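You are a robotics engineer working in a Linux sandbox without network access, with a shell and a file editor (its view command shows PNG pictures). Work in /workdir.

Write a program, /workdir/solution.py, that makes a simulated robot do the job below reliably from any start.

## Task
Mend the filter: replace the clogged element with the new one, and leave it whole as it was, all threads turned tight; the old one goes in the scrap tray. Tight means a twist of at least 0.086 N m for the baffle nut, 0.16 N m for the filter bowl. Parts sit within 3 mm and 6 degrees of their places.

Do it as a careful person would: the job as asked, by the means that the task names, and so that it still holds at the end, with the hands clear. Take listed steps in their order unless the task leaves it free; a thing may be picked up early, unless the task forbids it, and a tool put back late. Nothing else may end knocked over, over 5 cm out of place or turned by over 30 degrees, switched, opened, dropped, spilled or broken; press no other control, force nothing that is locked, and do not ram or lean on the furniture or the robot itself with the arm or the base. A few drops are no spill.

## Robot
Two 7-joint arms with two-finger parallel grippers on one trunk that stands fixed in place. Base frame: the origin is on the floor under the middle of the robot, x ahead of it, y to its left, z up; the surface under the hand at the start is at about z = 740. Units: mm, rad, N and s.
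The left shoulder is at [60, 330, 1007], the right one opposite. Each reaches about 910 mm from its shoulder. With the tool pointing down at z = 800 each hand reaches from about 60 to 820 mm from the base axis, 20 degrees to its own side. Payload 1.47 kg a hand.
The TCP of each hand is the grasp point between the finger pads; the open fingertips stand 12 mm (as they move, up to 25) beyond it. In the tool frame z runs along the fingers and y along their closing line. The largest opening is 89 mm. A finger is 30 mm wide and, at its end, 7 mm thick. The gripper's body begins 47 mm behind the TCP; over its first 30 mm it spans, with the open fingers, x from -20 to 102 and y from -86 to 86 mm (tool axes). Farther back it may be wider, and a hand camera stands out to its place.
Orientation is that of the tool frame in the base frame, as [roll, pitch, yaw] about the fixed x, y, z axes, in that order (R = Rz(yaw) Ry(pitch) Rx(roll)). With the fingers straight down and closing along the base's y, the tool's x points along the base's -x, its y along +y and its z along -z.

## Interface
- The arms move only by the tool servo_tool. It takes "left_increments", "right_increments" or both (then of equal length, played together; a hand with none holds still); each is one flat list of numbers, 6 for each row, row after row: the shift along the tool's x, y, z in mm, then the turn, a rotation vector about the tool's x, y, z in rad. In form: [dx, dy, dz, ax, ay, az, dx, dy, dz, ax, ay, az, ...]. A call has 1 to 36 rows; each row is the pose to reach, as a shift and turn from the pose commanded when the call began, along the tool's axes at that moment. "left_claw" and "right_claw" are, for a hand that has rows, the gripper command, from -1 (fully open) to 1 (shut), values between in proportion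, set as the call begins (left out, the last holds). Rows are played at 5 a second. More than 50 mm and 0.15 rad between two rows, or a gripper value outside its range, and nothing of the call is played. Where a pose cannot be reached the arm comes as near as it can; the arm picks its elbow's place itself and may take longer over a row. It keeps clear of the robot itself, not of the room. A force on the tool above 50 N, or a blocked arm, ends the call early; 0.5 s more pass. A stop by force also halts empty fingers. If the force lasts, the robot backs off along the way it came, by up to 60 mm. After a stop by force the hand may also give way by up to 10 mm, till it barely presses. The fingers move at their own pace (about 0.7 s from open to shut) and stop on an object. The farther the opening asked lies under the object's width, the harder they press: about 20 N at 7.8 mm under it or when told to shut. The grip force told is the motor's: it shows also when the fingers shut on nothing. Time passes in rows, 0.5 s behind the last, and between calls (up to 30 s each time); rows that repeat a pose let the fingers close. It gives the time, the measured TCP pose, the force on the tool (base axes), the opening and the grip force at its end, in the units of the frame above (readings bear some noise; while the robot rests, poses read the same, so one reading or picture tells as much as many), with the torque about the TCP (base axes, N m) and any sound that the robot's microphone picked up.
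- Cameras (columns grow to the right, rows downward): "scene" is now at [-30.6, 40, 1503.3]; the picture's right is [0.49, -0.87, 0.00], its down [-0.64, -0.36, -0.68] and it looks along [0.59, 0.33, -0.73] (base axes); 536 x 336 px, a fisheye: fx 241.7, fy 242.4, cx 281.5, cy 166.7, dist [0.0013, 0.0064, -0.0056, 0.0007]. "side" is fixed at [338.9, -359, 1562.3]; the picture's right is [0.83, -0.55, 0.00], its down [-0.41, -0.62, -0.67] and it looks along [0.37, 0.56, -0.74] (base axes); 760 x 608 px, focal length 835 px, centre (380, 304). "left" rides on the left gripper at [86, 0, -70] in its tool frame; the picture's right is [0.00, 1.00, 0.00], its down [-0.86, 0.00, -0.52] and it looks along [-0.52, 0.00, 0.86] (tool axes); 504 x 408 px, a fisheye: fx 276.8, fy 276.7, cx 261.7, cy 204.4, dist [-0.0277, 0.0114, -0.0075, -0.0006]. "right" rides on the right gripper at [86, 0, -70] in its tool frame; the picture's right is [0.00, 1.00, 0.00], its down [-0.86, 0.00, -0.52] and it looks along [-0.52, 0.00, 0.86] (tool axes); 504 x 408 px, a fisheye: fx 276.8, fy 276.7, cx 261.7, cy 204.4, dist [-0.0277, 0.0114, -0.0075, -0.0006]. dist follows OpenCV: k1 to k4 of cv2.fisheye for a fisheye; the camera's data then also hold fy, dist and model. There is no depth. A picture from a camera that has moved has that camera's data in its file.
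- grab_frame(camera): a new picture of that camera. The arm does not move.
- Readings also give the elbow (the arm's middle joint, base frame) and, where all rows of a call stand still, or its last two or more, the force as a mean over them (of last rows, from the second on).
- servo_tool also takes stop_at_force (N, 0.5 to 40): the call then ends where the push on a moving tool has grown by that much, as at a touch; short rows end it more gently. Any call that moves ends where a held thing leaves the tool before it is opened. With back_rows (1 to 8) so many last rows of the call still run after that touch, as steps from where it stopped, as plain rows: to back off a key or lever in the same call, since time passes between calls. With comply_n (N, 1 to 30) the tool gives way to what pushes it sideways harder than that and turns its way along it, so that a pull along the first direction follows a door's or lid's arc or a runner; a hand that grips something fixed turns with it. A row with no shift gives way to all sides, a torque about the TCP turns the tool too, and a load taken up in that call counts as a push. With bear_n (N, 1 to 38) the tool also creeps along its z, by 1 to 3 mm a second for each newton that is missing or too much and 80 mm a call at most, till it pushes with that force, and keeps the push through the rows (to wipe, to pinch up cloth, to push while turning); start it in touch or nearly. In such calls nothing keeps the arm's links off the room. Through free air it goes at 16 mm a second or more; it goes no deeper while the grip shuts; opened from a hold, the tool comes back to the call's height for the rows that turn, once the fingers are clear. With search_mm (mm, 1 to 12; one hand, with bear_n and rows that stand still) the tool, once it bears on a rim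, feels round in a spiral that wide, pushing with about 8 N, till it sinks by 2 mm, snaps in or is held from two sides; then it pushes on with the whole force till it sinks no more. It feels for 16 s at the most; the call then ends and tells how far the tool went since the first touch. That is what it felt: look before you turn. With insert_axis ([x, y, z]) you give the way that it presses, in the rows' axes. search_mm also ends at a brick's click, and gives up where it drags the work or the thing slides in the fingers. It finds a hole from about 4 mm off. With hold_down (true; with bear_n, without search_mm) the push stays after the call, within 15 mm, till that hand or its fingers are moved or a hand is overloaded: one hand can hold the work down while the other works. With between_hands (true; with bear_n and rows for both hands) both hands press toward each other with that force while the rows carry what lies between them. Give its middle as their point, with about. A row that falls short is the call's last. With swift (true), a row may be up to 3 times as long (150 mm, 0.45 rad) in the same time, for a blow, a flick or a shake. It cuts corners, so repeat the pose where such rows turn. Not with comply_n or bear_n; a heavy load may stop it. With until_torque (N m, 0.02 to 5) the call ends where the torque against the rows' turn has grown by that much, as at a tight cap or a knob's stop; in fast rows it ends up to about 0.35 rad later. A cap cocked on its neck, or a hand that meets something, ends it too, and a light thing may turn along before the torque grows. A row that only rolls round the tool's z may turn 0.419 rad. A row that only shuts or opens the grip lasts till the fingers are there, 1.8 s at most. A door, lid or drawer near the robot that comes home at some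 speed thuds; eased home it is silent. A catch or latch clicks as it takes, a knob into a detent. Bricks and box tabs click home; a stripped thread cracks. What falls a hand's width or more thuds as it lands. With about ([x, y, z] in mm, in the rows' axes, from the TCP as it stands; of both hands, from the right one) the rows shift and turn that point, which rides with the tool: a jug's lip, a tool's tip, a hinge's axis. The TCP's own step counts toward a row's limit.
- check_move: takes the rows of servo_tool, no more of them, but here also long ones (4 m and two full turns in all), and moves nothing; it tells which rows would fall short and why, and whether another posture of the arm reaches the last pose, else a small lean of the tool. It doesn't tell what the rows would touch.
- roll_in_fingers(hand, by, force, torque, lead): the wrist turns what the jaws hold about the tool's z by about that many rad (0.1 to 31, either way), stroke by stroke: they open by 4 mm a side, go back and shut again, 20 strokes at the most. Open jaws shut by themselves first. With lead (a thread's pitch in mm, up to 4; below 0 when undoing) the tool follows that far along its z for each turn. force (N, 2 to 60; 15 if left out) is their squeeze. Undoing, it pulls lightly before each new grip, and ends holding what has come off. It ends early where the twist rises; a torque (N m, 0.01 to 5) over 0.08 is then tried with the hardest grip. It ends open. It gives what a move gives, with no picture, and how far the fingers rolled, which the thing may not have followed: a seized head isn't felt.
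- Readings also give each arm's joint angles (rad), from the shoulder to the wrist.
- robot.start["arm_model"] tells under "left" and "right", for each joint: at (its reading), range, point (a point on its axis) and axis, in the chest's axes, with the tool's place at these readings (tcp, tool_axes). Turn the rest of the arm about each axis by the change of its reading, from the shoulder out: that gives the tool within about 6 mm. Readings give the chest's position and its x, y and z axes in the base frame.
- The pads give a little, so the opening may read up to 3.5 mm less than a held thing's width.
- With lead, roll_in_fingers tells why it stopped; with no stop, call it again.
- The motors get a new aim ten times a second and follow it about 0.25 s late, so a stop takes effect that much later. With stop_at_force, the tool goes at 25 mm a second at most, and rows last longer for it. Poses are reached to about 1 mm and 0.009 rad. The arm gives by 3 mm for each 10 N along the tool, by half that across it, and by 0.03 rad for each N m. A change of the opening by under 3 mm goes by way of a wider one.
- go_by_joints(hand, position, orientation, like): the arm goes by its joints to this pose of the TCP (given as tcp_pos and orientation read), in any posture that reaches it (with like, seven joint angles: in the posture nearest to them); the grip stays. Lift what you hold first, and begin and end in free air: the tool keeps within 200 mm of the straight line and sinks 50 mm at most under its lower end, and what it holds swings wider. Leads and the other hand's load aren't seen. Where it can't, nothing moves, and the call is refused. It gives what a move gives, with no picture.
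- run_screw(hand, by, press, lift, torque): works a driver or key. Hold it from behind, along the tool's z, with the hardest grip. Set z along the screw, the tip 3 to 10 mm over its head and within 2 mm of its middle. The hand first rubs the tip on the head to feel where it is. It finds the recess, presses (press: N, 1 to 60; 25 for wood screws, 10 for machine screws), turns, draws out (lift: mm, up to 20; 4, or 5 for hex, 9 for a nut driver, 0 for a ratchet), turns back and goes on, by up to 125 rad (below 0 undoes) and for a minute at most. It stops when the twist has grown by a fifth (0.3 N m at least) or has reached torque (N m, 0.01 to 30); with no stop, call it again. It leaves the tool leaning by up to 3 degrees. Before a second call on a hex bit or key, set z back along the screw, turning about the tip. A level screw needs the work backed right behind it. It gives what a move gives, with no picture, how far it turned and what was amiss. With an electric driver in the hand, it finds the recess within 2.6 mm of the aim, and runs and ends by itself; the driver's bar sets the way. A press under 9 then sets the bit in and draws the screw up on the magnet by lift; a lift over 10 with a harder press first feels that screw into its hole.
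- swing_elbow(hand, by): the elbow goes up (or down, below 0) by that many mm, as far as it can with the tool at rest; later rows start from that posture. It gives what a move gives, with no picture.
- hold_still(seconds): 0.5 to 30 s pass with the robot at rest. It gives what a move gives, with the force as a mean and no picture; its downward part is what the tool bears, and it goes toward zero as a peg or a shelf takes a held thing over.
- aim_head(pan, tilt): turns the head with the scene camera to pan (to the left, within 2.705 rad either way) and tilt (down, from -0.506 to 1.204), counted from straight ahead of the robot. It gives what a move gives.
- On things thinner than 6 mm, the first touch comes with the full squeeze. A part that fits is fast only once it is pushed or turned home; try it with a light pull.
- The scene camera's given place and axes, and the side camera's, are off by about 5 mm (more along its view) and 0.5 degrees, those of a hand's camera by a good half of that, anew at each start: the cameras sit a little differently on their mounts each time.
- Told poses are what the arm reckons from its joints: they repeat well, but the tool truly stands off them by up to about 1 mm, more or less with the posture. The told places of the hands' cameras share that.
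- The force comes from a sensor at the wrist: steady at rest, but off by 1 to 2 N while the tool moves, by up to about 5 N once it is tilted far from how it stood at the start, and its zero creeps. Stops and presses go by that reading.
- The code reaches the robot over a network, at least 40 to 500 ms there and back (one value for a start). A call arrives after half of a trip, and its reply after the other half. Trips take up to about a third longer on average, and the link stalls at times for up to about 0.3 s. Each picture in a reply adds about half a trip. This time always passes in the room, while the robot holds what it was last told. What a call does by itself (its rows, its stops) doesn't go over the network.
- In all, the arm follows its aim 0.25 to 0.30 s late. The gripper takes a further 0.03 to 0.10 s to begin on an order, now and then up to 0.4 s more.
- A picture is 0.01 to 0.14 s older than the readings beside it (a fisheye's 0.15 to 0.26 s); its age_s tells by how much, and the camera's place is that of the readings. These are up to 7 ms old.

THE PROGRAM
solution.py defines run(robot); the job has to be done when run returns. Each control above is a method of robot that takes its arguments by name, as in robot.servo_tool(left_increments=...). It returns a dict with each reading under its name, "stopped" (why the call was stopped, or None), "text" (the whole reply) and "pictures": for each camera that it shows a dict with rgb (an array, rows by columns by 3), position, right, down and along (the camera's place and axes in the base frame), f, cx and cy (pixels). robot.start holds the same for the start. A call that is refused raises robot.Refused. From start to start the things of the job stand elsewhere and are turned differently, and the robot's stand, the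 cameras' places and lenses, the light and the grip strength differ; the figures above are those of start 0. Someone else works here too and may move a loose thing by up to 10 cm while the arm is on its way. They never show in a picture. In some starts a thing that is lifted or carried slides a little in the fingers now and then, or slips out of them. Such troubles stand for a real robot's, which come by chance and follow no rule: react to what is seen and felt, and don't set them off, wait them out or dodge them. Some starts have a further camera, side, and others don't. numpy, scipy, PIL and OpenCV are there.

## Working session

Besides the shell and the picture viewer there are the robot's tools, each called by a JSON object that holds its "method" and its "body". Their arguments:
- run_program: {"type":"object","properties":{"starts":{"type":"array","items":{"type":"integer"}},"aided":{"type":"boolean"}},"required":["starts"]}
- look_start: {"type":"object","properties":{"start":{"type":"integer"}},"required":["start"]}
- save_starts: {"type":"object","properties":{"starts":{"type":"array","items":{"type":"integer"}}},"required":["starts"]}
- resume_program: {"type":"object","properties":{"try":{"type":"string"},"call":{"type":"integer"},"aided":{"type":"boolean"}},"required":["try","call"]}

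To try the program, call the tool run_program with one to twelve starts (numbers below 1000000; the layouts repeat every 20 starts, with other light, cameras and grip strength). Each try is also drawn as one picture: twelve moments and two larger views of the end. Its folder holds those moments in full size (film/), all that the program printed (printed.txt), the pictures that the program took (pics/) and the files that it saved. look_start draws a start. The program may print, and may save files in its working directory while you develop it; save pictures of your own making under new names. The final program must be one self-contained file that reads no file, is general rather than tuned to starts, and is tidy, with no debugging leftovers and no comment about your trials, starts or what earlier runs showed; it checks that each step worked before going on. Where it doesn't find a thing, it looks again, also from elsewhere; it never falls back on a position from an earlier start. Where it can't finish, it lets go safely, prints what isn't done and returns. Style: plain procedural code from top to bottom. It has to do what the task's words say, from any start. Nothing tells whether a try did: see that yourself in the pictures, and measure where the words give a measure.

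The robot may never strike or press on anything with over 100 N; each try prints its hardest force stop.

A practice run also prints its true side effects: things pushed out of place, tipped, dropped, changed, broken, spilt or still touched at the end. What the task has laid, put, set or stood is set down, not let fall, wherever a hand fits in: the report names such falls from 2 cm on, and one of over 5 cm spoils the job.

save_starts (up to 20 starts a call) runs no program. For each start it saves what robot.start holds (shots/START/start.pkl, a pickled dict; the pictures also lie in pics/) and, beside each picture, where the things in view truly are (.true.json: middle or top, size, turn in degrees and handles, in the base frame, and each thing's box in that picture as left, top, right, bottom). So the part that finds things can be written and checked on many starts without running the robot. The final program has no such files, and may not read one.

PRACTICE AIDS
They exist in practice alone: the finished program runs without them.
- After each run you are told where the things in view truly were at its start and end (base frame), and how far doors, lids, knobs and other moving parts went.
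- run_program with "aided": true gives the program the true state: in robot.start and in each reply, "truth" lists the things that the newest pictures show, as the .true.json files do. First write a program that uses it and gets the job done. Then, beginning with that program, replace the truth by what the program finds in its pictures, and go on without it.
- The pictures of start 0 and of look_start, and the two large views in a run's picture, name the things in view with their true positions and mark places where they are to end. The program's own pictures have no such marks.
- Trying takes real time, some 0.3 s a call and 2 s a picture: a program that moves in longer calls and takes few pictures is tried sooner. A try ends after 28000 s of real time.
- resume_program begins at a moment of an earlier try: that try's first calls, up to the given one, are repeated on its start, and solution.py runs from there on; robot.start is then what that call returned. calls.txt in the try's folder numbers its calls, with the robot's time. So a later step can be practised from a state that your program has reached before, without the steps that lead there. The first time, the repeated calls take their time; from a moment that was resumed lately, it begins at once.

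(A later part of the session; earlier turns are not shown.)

{"method": "run_program", "body": {"starts": [410,411,412,413,414,415,416,417,418,419], "aided": false}}

```text
start 410: the program ran to its end; ended at 610 s after 314 calls; force stops 0; side effects: none; picture: runs/035_start410/film.png
truly, at the start (base frame, mm): new element middle [437.0, 163.0, 757.0], turned 56.0 degrees; baffle nut middle [498.0, 90.0, 827.0], turned -90.0 degrees; filter bowl middle [498.0, 90.0, 828.0], turned -90.0 degrees; clogged element middle [498.0, 90.0, 801.0], turned -90.0 degrees; scrap tray top [613.0, 197.0, 744.0], turned -110.0 degrees; ejector plate middle [343.0, -123.0, 772.0], turned -90.0 degrees; core plate middle [458.0, -113.0, 749.0], turned -90.0 degrees; spares tray middle [428.0, 250.0, 746.0], turned -90.0 degrees; cavity plate middle [573.0, -113.0, 751.0], turned -90.0 degrees; scrap tray middle [613.0, 197.0, 755.0], turned -110.0 degrees
truly, at the end (base frame, mm): new element middle [498.0, 90.0, 801.0], turned 6.0 degrees; baffle nut middle [498.0, 90.0, 827.0], turned -86.0 degrees; filter bowl middle [498.0, 90.0, 828.0], turned 147.0 degrees; clogged element middle [612.0, 197.0, 761.0], turned -66.0 degrees; scrap tray top [613.0, 197.0, 744.0], turned -110.0 degrees; scrap tray middle [613.0, 197.0, 755.0], turned -110.0 degrees; spares tray middle [428.0, 250.0, 746.0], turned -90.0 degrees; core plate middle [458.0, -113.0, 749.0], turned -90.0 degrees; cavity plate middle [573.0, -113.0, 751.0], turned -90.0 degrees; ejector plate middle [343.0, -123.0, 772.0], turned -90.0 degrees; spacer block middle [343.0, -523.0, 757.0], turned -90.0 degrees; spacer block middle [343.0, -593.0, 757.0], turned -90.0 degrees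; leaflet middle [808.0, 316.0, 873.0], turned -92.0 degrees
The baffle nut is tight at 0.18 N m.
The filter bowl is tight at 0.26 N m.
The filter is mended.

start 411: the program ran to its end; ended at 673 s after 336 calls; force stops 0; side effects: none; picture: runs/035_start411/film.png
truly, at the start (base frame, mm): new element middle [738.0, 93.0, 757.0], turned -97.0 degrees; baffle nut middle [648.0, 90.0, 827.0], turned -90.0 degrees; filter bowl middle [648.0, 90.0, 828.0], turned -90.0 degrees; clogged element middle [648.0, 90.0, 801.0], turned -90.0 degrees; scrap tray top [699.0, 233.0, 744.0], turned -95.0 degrees; spares tray middle [578.0, 250.0, 746.0], turned -90.0 degrees; ejector plate middle [493.0, -123.0, 772.0], turned -90.0 degrees; core plate middle [608.0, -113.0, 749.0], turned -90.0 degrees
truly, at the end (base frame, mm): new element middle [648.0, 90.0, 801.0], turned 172.0 degrees; baffle nut middle [648.0, 90.0, 827.0], turned 20.0 degrees; filter bowl middle [648.0, 90.0, 828.0], turned 148.0 degrees; clogged element middle [700.0, 233.0, 761.0], turned -54.0 degrees; scrap tray top [699.0, 233.0, 744.0], turned -95.0 degrees; scrap tray middle [699.0, 233.0, 755.0], turned -95.0 degrees; spares tray middle [578.0, 250.0, 746.0], turned -90.0 degrees; core plate middle [608.0, -113.0, 749.0], turned -90.0 degrees; cavity plate middle [723.0, -113.0, 751.0], turned -90.0 degrees; ejector plate middle [493.0, -123.0, 772.0], turned -90.0 degrees; leaflet middle [928.0, 275.0, 873.0], turned -79.0 degrees; spacer block middle [493.0, -523.0, 757.0], turned -90.0 degrees; spacer block middle [493.0, -593.0, 757.0], turned -90.0 degrees
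The baffle nut is tight at 0.19 N m.
The filter bowl is tight at 0.25 N m.
The filter is mended.

start 412: the program ran to its end; ended at 652 s after 310 calls; force stops 0; side effects: none; picture: runs/035_start412/film.png
truly, at the start (base frame, mm): new element middle [575.0, 368.0, 757.0], turned -15.0 degrees; baffle nut middle [648.0, 90.0, 827.0], turned -90.0 degrees; filter bowl middle [648.0, 90.0, 828.0], turned -90.0 degrees; clogged element middle [648.0, 90.0, 801.0], turned -90.0 degrees; scrap tray top [718.0, 258.0, 744.0], turned -101.0 degrees; ejector plate middle [493.0, -123.0, 772.0], turned -90.0 degrees; core plate middle [608.0, -113.0, 749.0], turned -90.0 degrees; spares tray middle [578.0, 250.0, 746.0], turned -90.0 degrees
truly, at the end (base frame, mm): new element middle [648.0, 90.0, 801.0], turned -53.0 degrees; baffle nut middle [648.0, 90.0, 827.0], turned 20.0 degrees; filter bowl middle [648.0, 90.0, 828.0], turned 148.0 degrees; clogged element middle [717.0, 257.0, 761.0], turned -52.0 degrees; scrap tray top [718.0, 258.0, 744.0], turned -101.0 degrees; spares tray middle [578.0, 250.0, 746.0], turned -90.0 degrees; scrap tray middle [718.0, 258.0, 755.0], turned -101.0 degrees; core plate middle [608.0, -113.0, 749.0], turned -90.0 degrees; cavity plate middle [723.0, -113.0, 751.0], turned -90.0 degrees; ejector plate middle [493.0, -123.0, 772.0], turned -90.0 degrees; leaflet middle [967.0, 214.0, 873.0], turned -109.0 degrees; spacer block middle [493.0, -523.0, 757.0], turned -90.0 degrees; spacer block middle [493.0, -593.0, 757.0], turned -90.0 degrees
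The baffle nut is tight at 0.20 N m.
The filter bowl is tight at 0.27 N m.
The filter is mended.

start 413: the program ran to its end; ended at 584 s after 325 calls; force stops 0; side effects: none; picture: runs/035_start413/film.png
truly, at the start (base frame, mm): new element middle [484.0, 364.0, 757.0], turned -124.0 degrees; baffle nut middle [448.0, 40.0, 827.0], turned -90.0 degrees; filter bowl middle [448.0, 40.0, 828.0], turned -90.0 degrees; clogged element middle [448.0, 40.0, 801.0], turned -90.0 degrees; scrap tray top [510.0, 253.0, 744.0], turned -69.0 degrees; cavity plate middle [523.0, -163.0, 751.0], turned -90.0 degrees; core plate middle [408.0, -163.0, 749.0], turned -90.0 degrees; ejector plate middle [293.0, -173.0, 772.0], turned -90.0 degrees; scrap tray middle [510.0, 253.0, 755.0], turned -69.0 degrees
truly, at the end (base frame, mm): new element middle [448.0, 40.0, 801.0], turned -176.0 degrees; baffle nut middle [448.0, 40.0, 827.0], turned 23.0 degrees; filter bowl middle [448.0, 40.0, 828.0], turned 140.0 degrees; clogged element middle [511.0, 252.0, 761.0], turned -40.0 degrees; scrap tray top [510.0, 253.0, 744.0], turned -69.0 degrees; spares tray middle [378.0, 200.0, 746.0], turned -90.0 degrees; core plate middle [408.0, -163.0, 749.0], turned -90.0 degrees; cavity plate middle [523.0, -163.0, 751.0], turned -90.0 degrees; scrap tray middle [510.0, 253.0, 755.0], turned -69.0 degrees; leaflet middle [747.0, 165.0, 873.0], turned -76.0 degrees; ejector plate middle [293.0, -173.0, 772.0], turned -90.0 degrees; spacer block middle [293.0, -573.0, 757.0], turned -90.0 degrees; spacer block middle [293.0, -643.0, 757.0], turned -90.0 degrees
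The baffle nut is tight at 0.16 N m.
The filter bowl is tight at 0.27 N m.
The filter is mended.

start 414: the program ran to its end; ended at 683 s after 323 calls; force stops 0; side effects: none; picture: runs/035_start414/film.png
truly, at the start (base frame, mm): new element middle [734.0, 99.0, 757.0], turned 127.0 degrees; baffle nut middle [598.0, -10.0, 827.0], turned -90.0 degrees; filter bowl middle [598.0, -10.0, 828.0], turned -90.0 degrees; clogged element middle [598.0, -10.0, 801.0], turned -90.0 degrees; scrap tray top [467.0, -46.0, 744.0], turned -172.0 degrees; spares tray middle [528.0, 150.0, 746.0], turned -90.0 degrees; scrap tray middle [467.0, -46.0, 755.0], turned -172.0 degrees; ejector plate middle [443.0, -223.0, 772.0], turned -90.0 degrees; core plate middle [558.0, -213.0, 749.0], turned -90.0 degrees
truly, at the end (base frame, mm): new element middle [597.0, -10.0, 801.0], turned 91.0 degrees; baffle nut middle [598.0, -10.0, 827.0], turned 12.0 degrees; filter bowl middle [598.0, -10.0, 828.0], turned 135.0 degrees; clogged element middle [467.0, -44.0, 761.0], turned -32.0 degrees; scrap tray top [467.0, -46.0, 744.0], turned -172.0 degrees; scrap tray middle [467.0, -46.0, 755.0], turned -172.0 degrees; spares tray middle [528.0, 150.0, 746.0], turned -90.0 degrees; core plate middle [558.0, -213.0, 749.0], turned -90.0 degrees; cavity plate middle [673.0, -213.0, 751.0], turned -90.0 degrees; ejector plate middle [443.0, -223.0, 772.0], turned -90.0 degrees; leaflet middle [944.0, 205.0, 873.0], turned -82.0 degrees; spacer block middle [443.0, -623.0, 757.0], turned -90.0 degrees
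The baffle nut is tight at 0.17 N m.
The filter bowl is tight at 0.27 N m.
The filter is mended.

start 415: the program ran to its end; ended at 637 s after 347 calls; force stops 0; side effects: none; picture: runs/035_start415/film.png
truly, at the start (base frame, mm): new element middle [356.0, 351.0, 757.0], turned 63.0 degrees; baffle nut middle [448.0, 90.0, 827.0], turned -90.0 degrees; filter bowl middle [448.0, 90.0, 828.0], turned -90.0 degrees; clogged element middle [448.0, 90.0, 801.0], turned -90.0 degrees; scrap tray top [501.0, 281.0, 744.0], turned -94.0 degrees; spares tray middle [378.0, 250.0, 746.0], turned -90.0 degrees; scrap tray middle [501.0, 281.0, 755.0], turned -94.0 degrees; ejector plate middle [293.0, -123.0, 772.0], turned -90.0 degrees; core plate middle [408.0, -113.0, 749.0], turned -90.0 degrees; cavity plate middle [523.0, -113.0, 751.0], turned -90.0 degrees; leaflet middle [757.0, 247.0, 873.0], turned -79.0 degrees
truly, at the end (base frame, mm): new element middle [449.0, 90.0, 801.0], turned -67.0 degrees; baffle nut middle [448.0, 90.0, 827.0], turned 26.0 degrees; filter bowl middle [448.0, 90.0, 828.0], turned 147.0 degrees; clogged element middle [500.0, 280.0, 761.0], turned -42.0 degrees; scrap tray top [501.0, 281.0, 744.0], turned -94.0 degrees; spares tray middle [378.0, 250.0, 746.0], turned -90.0 degrees; scrap tray middle [501.0, 281.0, 755.0], turned -94.0 degrees; core plate middle [408.0, -113.0, 749.0], turned -90.0 degrees; cavity plate middle [523.0, -113.0, 751.0], turned -90.0 degrees; ejector plate middle [293.0, -123.0, 772.0], turned -90.0 degrees; spacer block middle [293.0, -523.0, 757.0], turned -90.0 degrees; leaflet middle [757.0, 247.0, 873.0], turned -79.0 degrees; spacer block middle [293.0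, -593.0, 757.0], turned -90.0 degrees; pin holder middle [508.0, -583.0, 754.0], turned -90.0 degrees
The baffle nut is tight at 0.17 N m.
The filter bowl is tight at 0.25 N m.
The filter is mended.

start 416: the program ran to its end; ended at 645 s after 321 calls; force stops 0; side effects: none; picture: runs/035_start416/film.png
truly, at the start (base frame, mm): new element middle [388.0, 67.0, 757.0], turned -114.0 degrees; baffle nut middle [448.0, 90.0, 827.0], turned -90.0 degrees; filter bowl middle [448.0, 90.0, 828.0], turned -90.0 degrees; clogged element middle [448.0, 90.0, 801.0], turned -90.0 degrees; scrap tray top [521.0, 223.0, 744.0], turned -97.0 degrees; core plate middle [408.0, -113.0, 749.0], turned -90.0 degrees; ejector plate middle [293.0, -123.0, 772.0], turned -90.0 degrees; cavity plate middle [523.0, -113.0, 751.0], turned -90.0 degrees; spares tray middle [378.0, 250.0, 746.0], turned -90.0 degrees; scrap tray middle [521.0, 223.0, 755.0], turned -97.0 degrees
truly, at the end (base frame, mm): new element middle [448.0, 90.0, 801.0], turned -95.0 degrees; baffle nut middle [448.0, 90.0, 827.0], turned 26.0 degrees; filter bowl middle [448.0, 90.0, 828.0], turned -160.0 degrees; clogged element middle [522.0, 222.0, 761.0], turned -49.0 degrees; scrap tray top [521.0, 223.0, 744.0], turned -97.0 degrees; scrap tray middle [521.0, 223.0, 755.0], turned -97.0 degrees; spares tray middle [378.0, 250.0, 746.0], turned -90.0 degrees; core plate middle [408.0, -113.0, 749.0], turned -90.0 degrees; cavity plate middle [523.0, -113.0, 751.0], turned -90.0 degrees; ejector plate middle [293.0, -123.0, 772.0], turned -90.0 degrees; leaflet middle [732.0, 247.0, 873.0], turned -94.0 degrees; spacer block middle [293.0, -523.0, 757.0], turned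 -90.0 degrees; spacer block middle [293.0, -593.0, 757.0], turned -90.0 degrees; pin holder middle [508.0, -583.0, 754.0], turned -90.0 degrees
The baffle nut is tight at 0.18 N m.
The filter bowl is tight at 0.27 N m.
The filter is mended.

start 417: the program ran to its end; ended at 610 s after 335 calls; force stops 0; side effects: none; picture: runs/035_start417/film.png
truly, at the start (base frame, mm): new element middle [553.0, 117.0, 757.0], turned 93.0 degrees; baffle nut middle [648.0, 90.0, 827.0], turned -90.0 degrees; filter bowl middle [648.0, 90.0, 828.0], turned -90.0 degrees; clogged element middle [648.0, 90.0, 801.0], turned -90.0 degrees; scrap tray top [726.0, 236.0, 744.0], turned -102.0 degrees; spares tray middle [578.0, 250.0, 746.0], turned -90.0 degrees; ejector plate middle [493.0, -123.0, 772.0], turned -90.0 degrees; scrap tray middle [726.0, 236.0, 755.0], turned -102.0 degrees; core plate middle [608.0, -113.0, 749.0], turned -90.0 degrees
truly, at the end (base frame, mm): new element middle [648.0, 90.0, 801.0], turned 14.0 degrees; baffle nut middle [648.0, 90.0, 827.0], turned 32.0 degrees; filter bowl middle [648.0, 90.0, 828.0], turned 144.0 degrees; clogged element middle [726.0, 234.0, 761.0], turned -42.0 degrees; scrap tray top [726.0, 236.0, 744.0], turned -102.0 degrees; scrap tray middle [726.0, 236.0, 755.0], turned -102.0 degrees; spares tray middle [578.0, 250.0, 746.0], turned -90.0 degrees; core plate middle [608.0, -113.0, 749.0], turned -90.0 degrees; cavity plate middle [723.0, -113.0, 751.0], turned -90.0 degrees; leaflet middle [948.0, 170.0, 873.0], turned -91.0 degrees; ejector plate middle [493.0, -123.0, 772.0], turned -90.0 degrees; spacer block middle [493.0, -523.0, 757.0], turned -90.0 degrees; spacer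 block middle [493.0, -593.0, 757.0], turned -90.0 degrees
The baffle nut is tight at 0.18 N m.
The filter bowl is tight at 0.28 N m.
The filter is mended.

start 418: the program ran to its end; ended at 718 s after 352 calls; force stops 0; side effects: none; picture: runs/035_start418/film.png
truly, at the start (base frame, mm): new element middle [433.0, 52.0, 757.0], turned 59.0 degrees; baffle nut middle [548.0, -10.0, 827.0], turned -90.0 degrees; filter bowl middle [548.0, -10.0, 828.0], turned -90.0 degrees; clogged element middle [548.0, -10.0, 801.0], turned -90.0 degrees; scrap tray top [603.0, 206.0, 744.0], turned -78.0 degrees; spares tray middle [478.0, 150.0, 746.0], turned -90.0 degrees; ejector plate middle [393.0, -223.0, 772.0], turned -90.0 degrees; core plate middle [508.0, -213.0, 749.0], turned -90.0 degrees
truly, at the end (base frame, mm): new element middle [549.0, -10.0, 801.0], turned 46.0 degrees; baffle nut middle [548.0, -10.0, 827.0], turned 21.0 degrees; filter bowl middle [548.0, -10.0, 828.0], turned 130.0 degrees; clogged element middle [603.0, 207.0, 761.0], turned 0.0 degrees; scrap tray top [603.0, 206.0, 744.0], turned -78.0 degrees; spares tray middle [478.0, 150.0, 746.0], turned -90.0 degrees; core plate middle [508.0, -213.0, 749.0], turned -90.0 degrees; cavity plate middle [623.0, -213.0, 751.0], turned -90.0 degrees; scrap tray middle [603.0, 206.0, 755.0], turned -78.0 degrees; leaflet middle [840.0, 122.0, 873.0], turned -82.0 degrees; ejector plate middle [393.0, -223.0, 772.0], turned -90.0 degrees; spacer block middle [393.0, -623.0, 757.0], turned -90.0 degrees
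The baffle nut is tight at 0.16 N m.
The filter bowl is tight at 0.26 N m.
The filter is mended.

start 419: the program ran to its end; ended at 652 s after 312 calls; force stops 0; side effects: none; picture: runs/035_start419/film.png
truly, at the start (base frame, mm): new element middle [657.0, 57.0, 757.0], turned 88.0 degrees; baffle nut middle [548.0, 40.0, 827.0], turned -90.0 degrees; filter bowl middle [548.0, 40.0, 828.0], turned -90.0 degrees; clogged element middle [548.0, 40.0, 801.0], turned -90.0 degrees; scrap tray top [620.0, 230.0, 744.0], turned -113.0 degrees; spares tray middle [478.0, 200.0, 746.0], turned -90.0 degrees; ejector plate middle [393.0, -173.0, 772.0], turned -90.0 degrees; scrap tray middle [620.0, 230.0, 755.0], turned -113.0 degrees; core plate middle [508.0, -163.0, 749.0], turned -90.0 degrees; cavity plate middle [623.0, -163.0, 751.0], turned -90.0 degrees
truly, at the end (base frame, mm): new element middle [548.0, 40.0, 801.0], turned 48.0 degrees; baffle nut middle [548.0, 40.0, 827.0], turned 103.0 degrees; filter bowl middle [548.0, 40.0, 828.0], turned 144.0 degrees; clogged element middle [620.0, 229.0, 761.0], turned -46.0 degrees; scrap tray top [620.0, 230.0, 744.0], turned -113.0 degrees; spares tray middle [478.0, 200.0, 746.0], turned -90.0 degrees; scrap tray middle [620.0, 230.0, 755.0], turned -113.0 degrees; core plate middle [508.0, -163.0, 749.0], turned -90.0 degrees; cavity plate middle [623.0, -163.0, 751.0], turned -90.0 degrees; ejector plate middle [393.0, -173.0, 772.0], turned -90.0 degrees; leaflet middle [878.0, 133.0, 873.0], turned -93.0 degrees; spacer block middle [393.0, -573.0, 757.0], turned -90.0 degrees; spacer block middle [393.0, -643.0, 757.0], turned -90.0 degrees
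The baffle nut is tight at 0.19 N m.
The filter bowl is tight at 0.29 N m.
The filter is mended.
```

View /workdir/runs/035_start416/film.png

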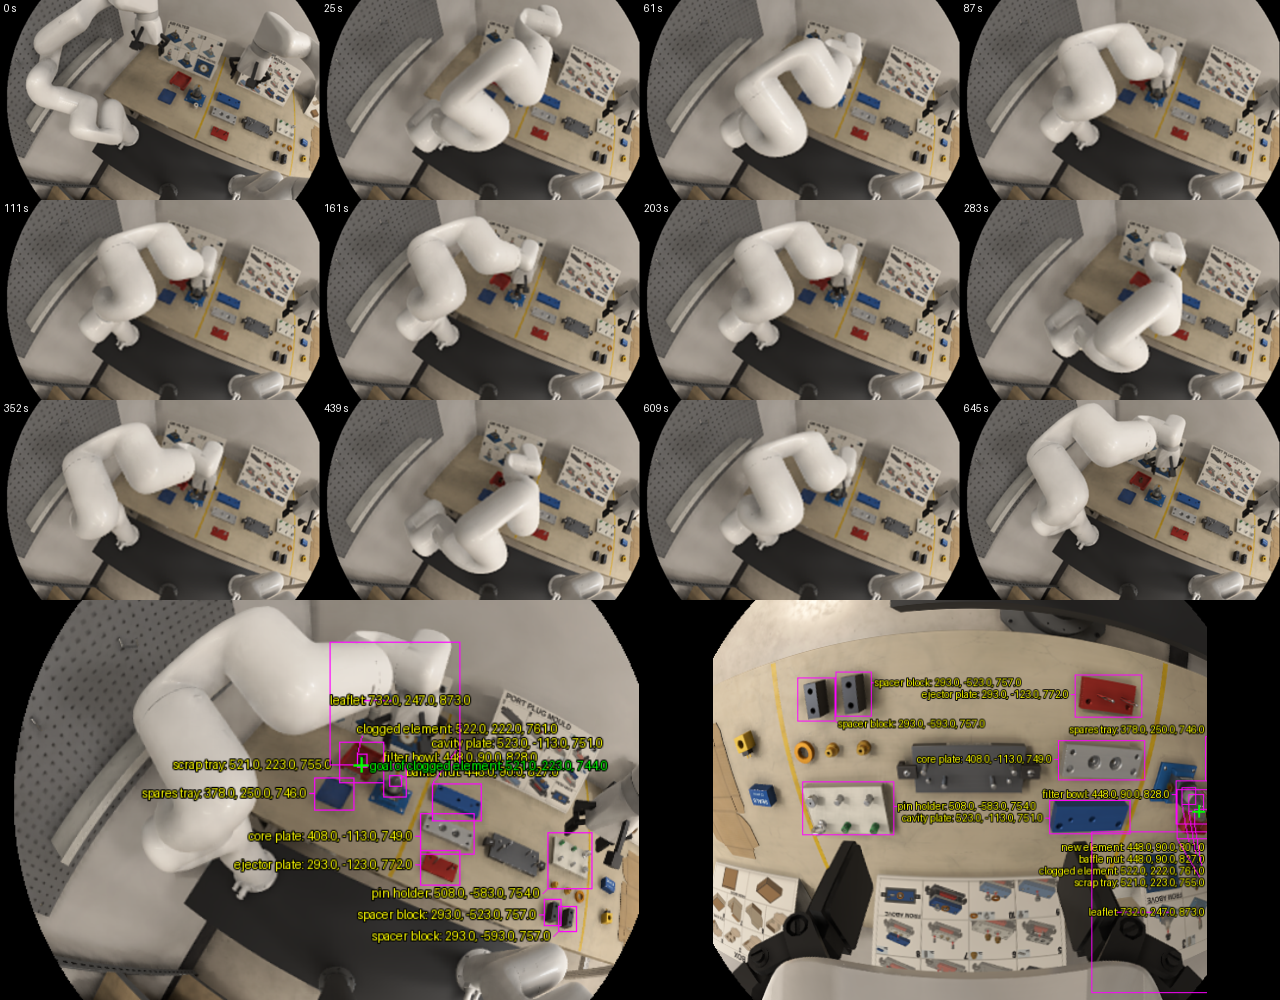

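```bash
cd /workdir; sed -n 420,820p solution.py
```

```text
def match_edges(view, colour, corners, middle, reach):
    """Look up to reach mm across the outline for where the colour ends.

    Gives, for each visible point, the edge's offset in pixels, its strength, and how the point
    moves with the six freedoms of the thing and the six of the camera.
    """
    points, normals = outline(view, corners)
    local = in_camera(view, points)
    pixels = to_pixels(view.camera, local)
    span = np.ceil(max(1.5, reach * view.camera["f"] / np.linalg.norm(local[0])) * 2) / 2
    steps = np.arange(-span - 3, span + 3.1, 0.5)
    across = pixels[:, None] + steps[:, None] * normals[:, None]
    drop = ndimage.correlate1d(sample(view.colours[colour], across), [0.2] * 5 + [0] * 3 + [-0.2] * 5)[:, 6:-6]
    slope = np.linalg.norm(np.gradient(sample(view.shades, across), axis=1), axis=2)[:, 6:-6]
    steps = steps[6:-6]
    response = np.maximum(drop, 0) * (slope + 1e-3) * np.exp(-0.5 * (steps / span) ** 2)
    best = response.argmax(axis=1)
    peak = response ** 4 * (np.abs(steps - steps[best, None]) <= 1) + 1e-20
    offsets = peak @ steps / peak.sum(axis=1)
    nudged = to_pixels(view.camera, local[:, None] + 0.1 * np.eye(3))
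    shift = ((nudged - pixels[:, None]) @ normals[..., None])[..., 0] / 0.1
    world_shift = shift @ view.axes.T
    moves = np.hstack([world_shift, np.cross(points - middle, world_shift), shift, np.cross(local, shift)])
    seen = sample(view.visible, pixels[None])[0] > 0.5
    return offsets[seen], np.maximum(drop[np.arange(len(best)), best], 0)[seen], moves[seen]


def fit(name, place, views, freedom, reaches):
    """Pull a thing's outline onto the edges in the pictures. Gives its place and the share of it that fits.

    freedom: how readily it shifts along and turns about x, y, z; six more entries free the camera's mount.
    """
    middle, axes = place
    freedom = np.r_[freedom, np.zeros(12 - len(freedom))]
    for reach in reaches:
        pieces = [[np.concatenate(column) for column in
                   zip(*(match_edges(view, colour, middle + corners @ axes.T, middle, reach) for view in views))]
                  for colour, corners in LOOKS[name]]
        offsets, strength, moves = (np.concatenate(column) for column in zip(*pieces))
        moves, change = moves * freedom, np.zeros(12)
        for tolerance in (2 * reach, reach, reach / 2):
            weighted = moves.T * strength / (1 + ((offsets - moves @ change) / tolerance) ** 2)
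            change = np.linalg.solve(weighted @ moves + np.eye(12), weighted @ offsets)
        change *= freedom
        middle, axes = middle + change[:3], turned(change[3:6]) @ axes
        state.mount = state.mount + change[6:]
    shares = [np.sum(strength / (1 + (offsets / 1.2) ** 2)) / max(len(offsets), 30 * len(views))
              for offsets, strength, _ in pieces]
    return (middle, axes), float(np.mean(shares))


def cell_of(points):
    cells = np.rint((np.asarray(points)[..., :2] - GRID[0, 0]) / CELL).astype(int)
    return tuple(np.moveaxis(np.clip(cells, 0, np.array(GRID.shape[:2]) - 1), -1, 0))


def distance_from(point):
    return np.linalg.norm(GRID - point[:2], axis=2)


def from_above(view, colour, height):
    """For each cell of the grid at this height: how much the picture shows the colour there, and whether it sees it."""
    pixels = to_pixels(view.camera, in_camera(view, np.dstack([GRID, np.full(GRID.shape[:2], height)])))
    seen = sample(view.visible, pixels)
    return sample(view.colours[colour], pixels) * seen, seen


def likely_spots(name, views, region, count):
    """Where in the region the pictures agree on a patch of about the thing's colour and size."""
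    colour, corners = LOOKS[name][0]
    size = round(np.ptp(corners[:, 0]) / CELL)
    shown, seen = np.sum([from_above(view, colour, min(25, np.ptp(corners[:, 2]) / 2)) for view in views], axis=0)
    patch = (shown / (seen + 0.3)) ** 2
    score = (ndimage.gaussian_filter(patch, 0.35 * size) - ndimage.gaussian_filter(patch, 0.8 * size)) * region
    peaks = (score == ndimage.maximum_filter(score, size)) & (score > 0.02)
    return list(GRID[peaks][np.argsort(-score[peaks])[:count]])


def resting_places(name, xy):
    """The ways in which the thing could rest on the bench at this spot."""
    if name not in PARTS:
        height = TRAY_RIM / 2 if name == TRAY else 0
        return [(np.r_[xy, height], turned([0, 0, yaw])) for yaw in np.arange(8) * np.pi / 8]
    return [(np.r_[xy, height], turned([0, 0, yaw]) @ turned([0, tilt, 0]))
            for tilt, height in PARTS[name].rests
            for yaw in np.arange(10 if 0 < tilt < 3 else 1) * np.pi / 5]


def best_fit(name, guesses, views, freedom):
    """The best fit that can be had from these guesses of the place, as (place, share that fits)."""
    size = np.ptp(LOOKS[name][0][1][:, 0])
    rough = sorted((fit(name, place, views, freedom, (4 + size / 5, 4 + size / 7, 3 + size / 12, 4, 2))
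                    for place in guesses), key=lambda found: -found[1])
    return max((fit(name, place, views, freedom, FINE) for place, _ in rough[:8]),
               key=lambda found: found[1] + 0.04 * (tilt_of(found[0]) < 0.01), default=(None, 0))


def tilt_of(place):
    return np.arccos(np.clip(place[1][2, 2], -1, 1))


# ---------------------------------------------------------------- the map of the bench

def carve(view):
    """Space through which a picture shows bare bench is empty."""
    for empty, level in zip(state.empty, LEVELS):
        empty |= from_above(view, "bench", level)[0] > 0.8


def find_bench_edges(views):
    """The front edge and the side wall are the longest straight borders of the bench's colour."""
    shown, seen = np.sum([from_above(view, "bench", 0) for view in views], axis=0)
    along_y, along_x = (ndimage.gaussian_filter1d(np.mean(shown / (seen + 0.5), axis), 1.5, order=1) for axis in (0, 1))
    state.front, state.wall = GRID[along_x.argmax(), along_y.argmin()]


def on_bench():
    return (GRID[..., 0] > state.front + 6) & (GRID[..., 1] < state.wall - 6)


def under_block(place, half_x, half_y):
    local = np.abs((GRID - place[0][:2]) @ place[1][:2, :2])
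    return (local[..., 0] <= half_x) & (local[..., 1] <= half_y)


def under_part(name, margin):
    """The cells under a part, and the height of its top."""
    middle, axes = state.places[name]
    corners = middle + np.vstack([corners for _, corners in LOOKS[name]]) @ axes.T
    cells = np.zeros(GRID.shape[:2], np.uint8)
    cv2.fillConvexPoly(cells, cv2.convexHull(np.column_stack(cell_of(corners)[::-1]).astype(np.int32)), 1)
    return ndimage.maximum_filter(cells, 1 + 2 * (margin // CELL)) > 0, corners[:, 2].max()


def height_map(without=None):
    """How high things stand on each cell: known ones by their shape, others as high as the pictures allow."""
    heights = np.r_[0, LEVELS[1:]][np.cumprod(~state.empty, axis=0).sum(axis=0)].astype(float)
    heights[GRID[..., 0] < state.front + 6] = 0
    heights = np.minimum(heights, 30 + 2.5 * CELL * ndimage.distance_transform_edt(heights))  # cards lean back
    heights[GRID[..., 1] > state.wall] = LEVELS[-1]
    parts = [name for name in PARTS if name in state.places]
    shapes = [under_part(name, 0) for name in parts if name != without]
    for name in parts:
        heights[under_part(name, 8)[0]] = 0
    if FILTER in state.places:
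        heights[under_block(state.places[FILTER], 52, 65)] = 0
        shapes += [(under_block(state.places[FILTER], x, y), top) for x, y, top in FILTER_BLOCKS]
    if TRAY in state.places:
        whole, floor = under_block(state.places[TRAY], 55, 55), under_block(state.places[TRAY], 49, 49)
        heights[under_block(state.places[TRAY], 63, 63)] = 0
        shapes += [(floor, TRAY_FLOOR), (whole & ~floor, TRAY_RIM)]
    for cells, top in shapes:
        heights[cells] = np.maximum(heights[cells], top)
    return heights


def hand_points(width):
    """Points all through the fingers, the gripper's body, the camera and the wrist, in the tool frame."""
    spread = np.array([np.kron(np.kron([1 - a, a], [1 - b, b]), [1 - c, c])
                       for a, b, c in product(np.linspace(0, 1, 6), repeat=3)])
    half = 60 + 0.3 * width
    boxes = [((-20, 20), (-half, half), (-77, -47)), ((20, 102), (-32, 32), (-95, -47))]
    solids = finger_blocks(width) + [np.array(list(product(*box))) for box in boxes]
    return np.vstack([spread @ corners for corners in solids]
                     + [lathe((42, -77), (45, -110), (50, -150), (55, -200), (60, -250), (60, -300))])


def clearance(pose, points, heights):
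    world = pose[:3] + points @ tool_axes(pose).T
    return np.min(world[:, 2] - heights[cell_of(world)])


def choose_pose(options, width, name, other_leans=()):
    """Of (cost, pose) options, the pose that the arm reaches easily and that leaves the hand most room."""
    def variants(pose):
        return [pose, *(np.r_[pose[:4], lean] for lean in other_leans)]

    def crowding(pose):
        return sum(weight * np.clip(1 - clearance(pose, points, higher), 0, 10) for weight, higher in swollen)

    heights, points = height_map(without=name), hand_points(width)
    heights[heights == 0] = -20
    swollen = [(weight, ndimage.maximum_filter(heights, size)) for weight, size in ((30, 1), (5, 3), (2, 5), (1, 9))]
    options = [(cost + max(map(crowding, variants(pose))), pose) for cost, pose in options]
    best, least = None, 450
    for cost, pose in sorted(options, key=lambda option: option[0]):
        if cost < least:
            cost += 3 * max(0, max(map(strain_of_reaching, variants(pose))) - 30)
            best, least = min((best, least), (pose, cost), key=lambda option: option[1])
    if best is None:
        raise Stuck(f"the hand has no room or reach for the {name}")
    return best


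def within_reach(xy, near, far):
    """The point kept off the side wall, and drawn in or pushed out to these distances from the shoulder."""
    shoulder = state.arm["point"][0, :2]
    offset = np.minimum(xy, [np.inf, state.wall - SHELF - 115]) - shoulder
    distance = np.linalg.norm(offset)
    return shoulder + offset * np.clip(distance, near, far) / distance


def detour(start, end):
    """Poses to pass between two others, so as to cross upright and drawn in as far as room and reach demand."""
    if np.all(np.abs(end - start)[:4] < [30, 30, 200, 0.3]):
        return []
    heights, points = ndimage.maximum_filter(height_map(), 5), hand_points(state.now["left_width"])
    best, least = None, np.inf
    for far in range(690, 440, -30):
        ends = np.array([[*within_reach(pose[:2], 440 * (abs(pose[4]) > 0.05), far), *pose[2:4], 0]
                         for pose in (start, end)])
        way, extra = np.linspace(*ends, 11), np.abs(ends - [start, end]).max()
        if extra < least:
            cost = (extra + 10 * max(0, 5 - min(clearance(pose, points, heights) for pose in way[1:-1]))
                    + 3 * max(0, max(map(strain_of_reaching, way[::2])) - 30))
            best, least = min((best, least), (ends, cost), key=lambda option: option[1])
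    return [pose for pose, near in zip(best, (start, end)) if np.abs(pose - near).max() > 0.05]


def advance(goal, then=()):
    """Go straight to a pose, in legs short enough to keep the arm's posture in hand."""
    start = here()
    length = max(np.linalg.norm((goal - start)[:3]) / 150, abs(goal[3] - start[3]) / 2.4, abs(goal[4] - start[4]) / 0.6)
    if length < 1 and tuck_elbow([*np.linspace(start, goal, 7)[1:], *then]):
        glide(goal, 25 if state.held else 35)
    elif length > 0.15:
        advance((start + goal) / 2)
        advance(goal, then)
    else:
        raise Stuck("the arm has no safe way there")


def travel(goal, then=()):
    """Rise and cross over to above the goal, in a posture that suits it and the poses to follow."""
    rise()
    above = at_height(goal, max(goal[2], CARRY))
    stops = [here(), *detour(here(), above), above, goal]
    route = np.vstack([np.linspace(first, last, 6)[1:] for first, last in zip(stops, stops[1:])])
    tuck_elbow(route)
    for pose in stops[1:-2]:
        advance(pose)
    advance(above, [*route[-5:], *then])


# ---------------------------------------------------------------- looking

def look():
    time.sleep(0.35)  # the picture is older than the readings, so let the arm come to rest
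    camera = state.robot.grab_frame(camera="left")["pictures"]["left"]
    if state.bench is None:
        state.bench = bench_colour(camera["rgb"])
    return make_view(camera, here(), state.now["left_width"])


def look_from(xy, height, turn):
    """Look with the hand over a point, or as near to that as the arm comes with ease."""
    xy = within_reach(xy, 450, 600)
    travel(np.r_[xy, height, bearing(xy) + turn, 0])
    view = look()
    carve(view)
    return view


def open_bench():
    """Where a loose thing can be: on the bench, and not inside something tall."""
    return on_bench() & ndimage.minimum_filter(state.empty[-3], 7) & ~under_block(state.places[FILTER], 30, 30)


def identify(name, views):
    """Search pictures taken from several sides for a loose thing, however it lies. Gives (place, share that fits)."""
    spots = likely_spots(name, views, open_bench(), 8)
    place, share = best_fit(name, [guess for xy in spots for guess in resting_places(name, xy)], views, SLIDE)
    if name in PARTS and share < 0.75:
        raised = [(middle + [0, 0, 6], axes) for xy in spots for middle, axes in resting_places(name, xy)]
        for freedom in (PERCH, TUMBLE):
            other, other_share = best_fit(name, raised, views, freedom)
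            if other_share > share + 0.07 and 5 < other[0][2] < 65:
                place, share = other, other_share
    return place, share


def find(name, near):
    """Look for a loose thing near a point, then further and further off till it is plainly seen."""
    state.places.pop(name, None)
    place, share = None, 0.45
    around = state.places[FILTER][0][:2] + list(product((-130, 90), (-170, 0, 170, 340)))
    for xy in [near, *sorted(around, key=lambda other: np.linalg.norm(other - near)), near]:
        views = [look_from(xy + shift, 230, turn) for shift, turn in (((0, 50), 0.8), ((0, -30), 2.1), ((0, 20), 3.4))]
        place, share = max((place, share), identify(name, views), key=lambda found: found[1])
        if share > PLAIN:
            break
    if place is None:
        raise Stuck(f"the {name} is nowhere to be seen")
    state.places[name] = place


def follow_shift(name, view):
    """Search a picture for a thing that has been shifted a little, and note its place. Tells whether it was found."""
    middle, axes = state.places[name]
    spots = likely_spots(name, [view], open_bench() & (distance_from(middle) < 130), 4)
    guesses = [(np.r_[xy, middle[2]], turned([0, 0, yaw]) @ axes) for xy in spots for yaw in (-0.4, 0, 0.4)]
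    place, share = best_fit(name, guesses, [view], SLIDE)
    if share > PLAIN:
        state.places[name] = place
    return share > PLAIN


def still_there(name):
    """Take a picture and follow loose things that have been shifted. Tells whether this one is where it was."""
    view, before = look(), state.places[name][0]
    carve(view)
    for other in state.places.keys() - {FILTER, name}:
        middle = state.places[other][0]
        if np.mean(from_above(view, "bench", middle[2])[0][distance_from(middle) < 8]) > 0.5:
            follow_shift(other, view)
    place, share = fit(name, state.places[name], [view], SLIDE, (5, *FINE))
    if share > PLAIN or not follow_shift(name, view):
        if share < (0.25 if np.linalg.norm(place[0] - before) < 2.5 else 0.45):
            find(name, before[:2])
            return False
        state.places[name] = place
    return np.linalg.norm(state.places[name][0] - before) < 4


# ---------------------------------------------------------------- loose parts

def usable_yaws(xy):
    return bearing(xy) + np.arange(0.7, 6.1, 0.2)


def opening_for(name, tilt=0):
    return (PARTS[name].width if tilt < 0.3 else 2 * PARTS[name].radius) + 15


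def top_end(name):
    """The direction of a part's top; of an element, whichever end is higher."""
    up = state.places[name][1][:, 2]
    return -up if not PARTS[name].pitch and up[2] < 0 else up


def grip_pose(name, yaw, lean):
    """The hand pose for gripping a part where it rests."""
    part, middle = PARTS[name], state.places[name][0]
    across, _, along = tool_axes([0, 0, 0, yaw, lean]).T
    if top_end(name)[2] > 0.95:
        return np.r_[middle - part.hold * along + [0, 0, 12 * abs(np.sin(lean))], yaw, lean]
    floor = max(0, np.min((middle + LOOKS[name][0][1] @ state.places[name][1].T)[:, 2]))
    height = max(floor + 2.5 + fingertip(part.width) * np.cos(lean) + 15 * abs(np.sin(lean)), middle[2] + 8)
    depth = (height - middle[2] - 3 * across[2]) / -along[2]
    return np.r_[middle + 3 * across - depth * along, yaw, lean]


def plan_grip(name, tried):
    """Grip a standing part upright if possible, and a fallen one so that raising the camera stands it up."""
    middle, up = state.places[name][0], top_end(name)
    if up[2] > 0.95:
        choices = [(3 * abs(yaw - 1.3) + 60 * (lean != 0) + 100 * abs(lean), yaw, lean)
                   for yaw in usable_yaws(middle) for lean in (0, -0.15, -0.3, -0.45, 0.2, 0.4, 0.6)]
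    else:
        heading = np.arctan2(-up[1], -up[0])
        yaws = usable_yaws(middle) if up[2] < -0.95 else wrapped(heading + np.array([0, np.pi]), bearing(middle) + 0.1)
        choices = []
        for yaw, lean in product(yaws, (-0.45, -0.35, -0.2, 0, 0.2, 0.4, 0.6)):
            rights = up[2] < -0.95 or name == NEW or np.cos(yaw - heading) > 0
            choices.append((60 * abs(lean + 0.35) if rights and name != OLD else 60 + 60 * abs(lean), yaw, lean))
    options = [(cost, grip_pose(name, yaw, lean)) for cost, yaw, lean in choices]
    options = [(cost + 40 * sum(np.all(np.abs(pose - old) < [5, 5, 5, 0.5, 0.1]) for old in tried), pose)
               for cost, pose in options]
    return choose_pose(options, opening_for(name, np.arccos(up[2])), name)


def close_on(name):
    """Shut the fingers and tell from their opening whether they have the part."""
    part = PARTS[name]
    if part.width - 6 < set_fingers(0) < 2 * part.radius + 3:
        state.held = name
        state.places.pop(name, None)
    return state.held == name


def release(room=14):
    state.held = None
    set_fingers(state.now["left_width"] + room)


def pick_up(name):
    """Lift a loose part. Gives the lean of the hand at which it is upright."""
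    tried = []
    if name not in state.places:
        set_fingers(WIDE_OPEN)
        find(name, state.lost_at)
    for _ in range(10):
        pose = plan_grip(name, tried)
        tried.append(pose)
        travel(pose)
        set_fingers(opening_for(name, np.arccos(top_end(name)[2])))
        if not still_there(name):
            continue
        glide(at_height(pose, max(under_part(name, 0)[1] + 42, pose[2] + 45)), 20)
        if not still_there(name):
            continue
```

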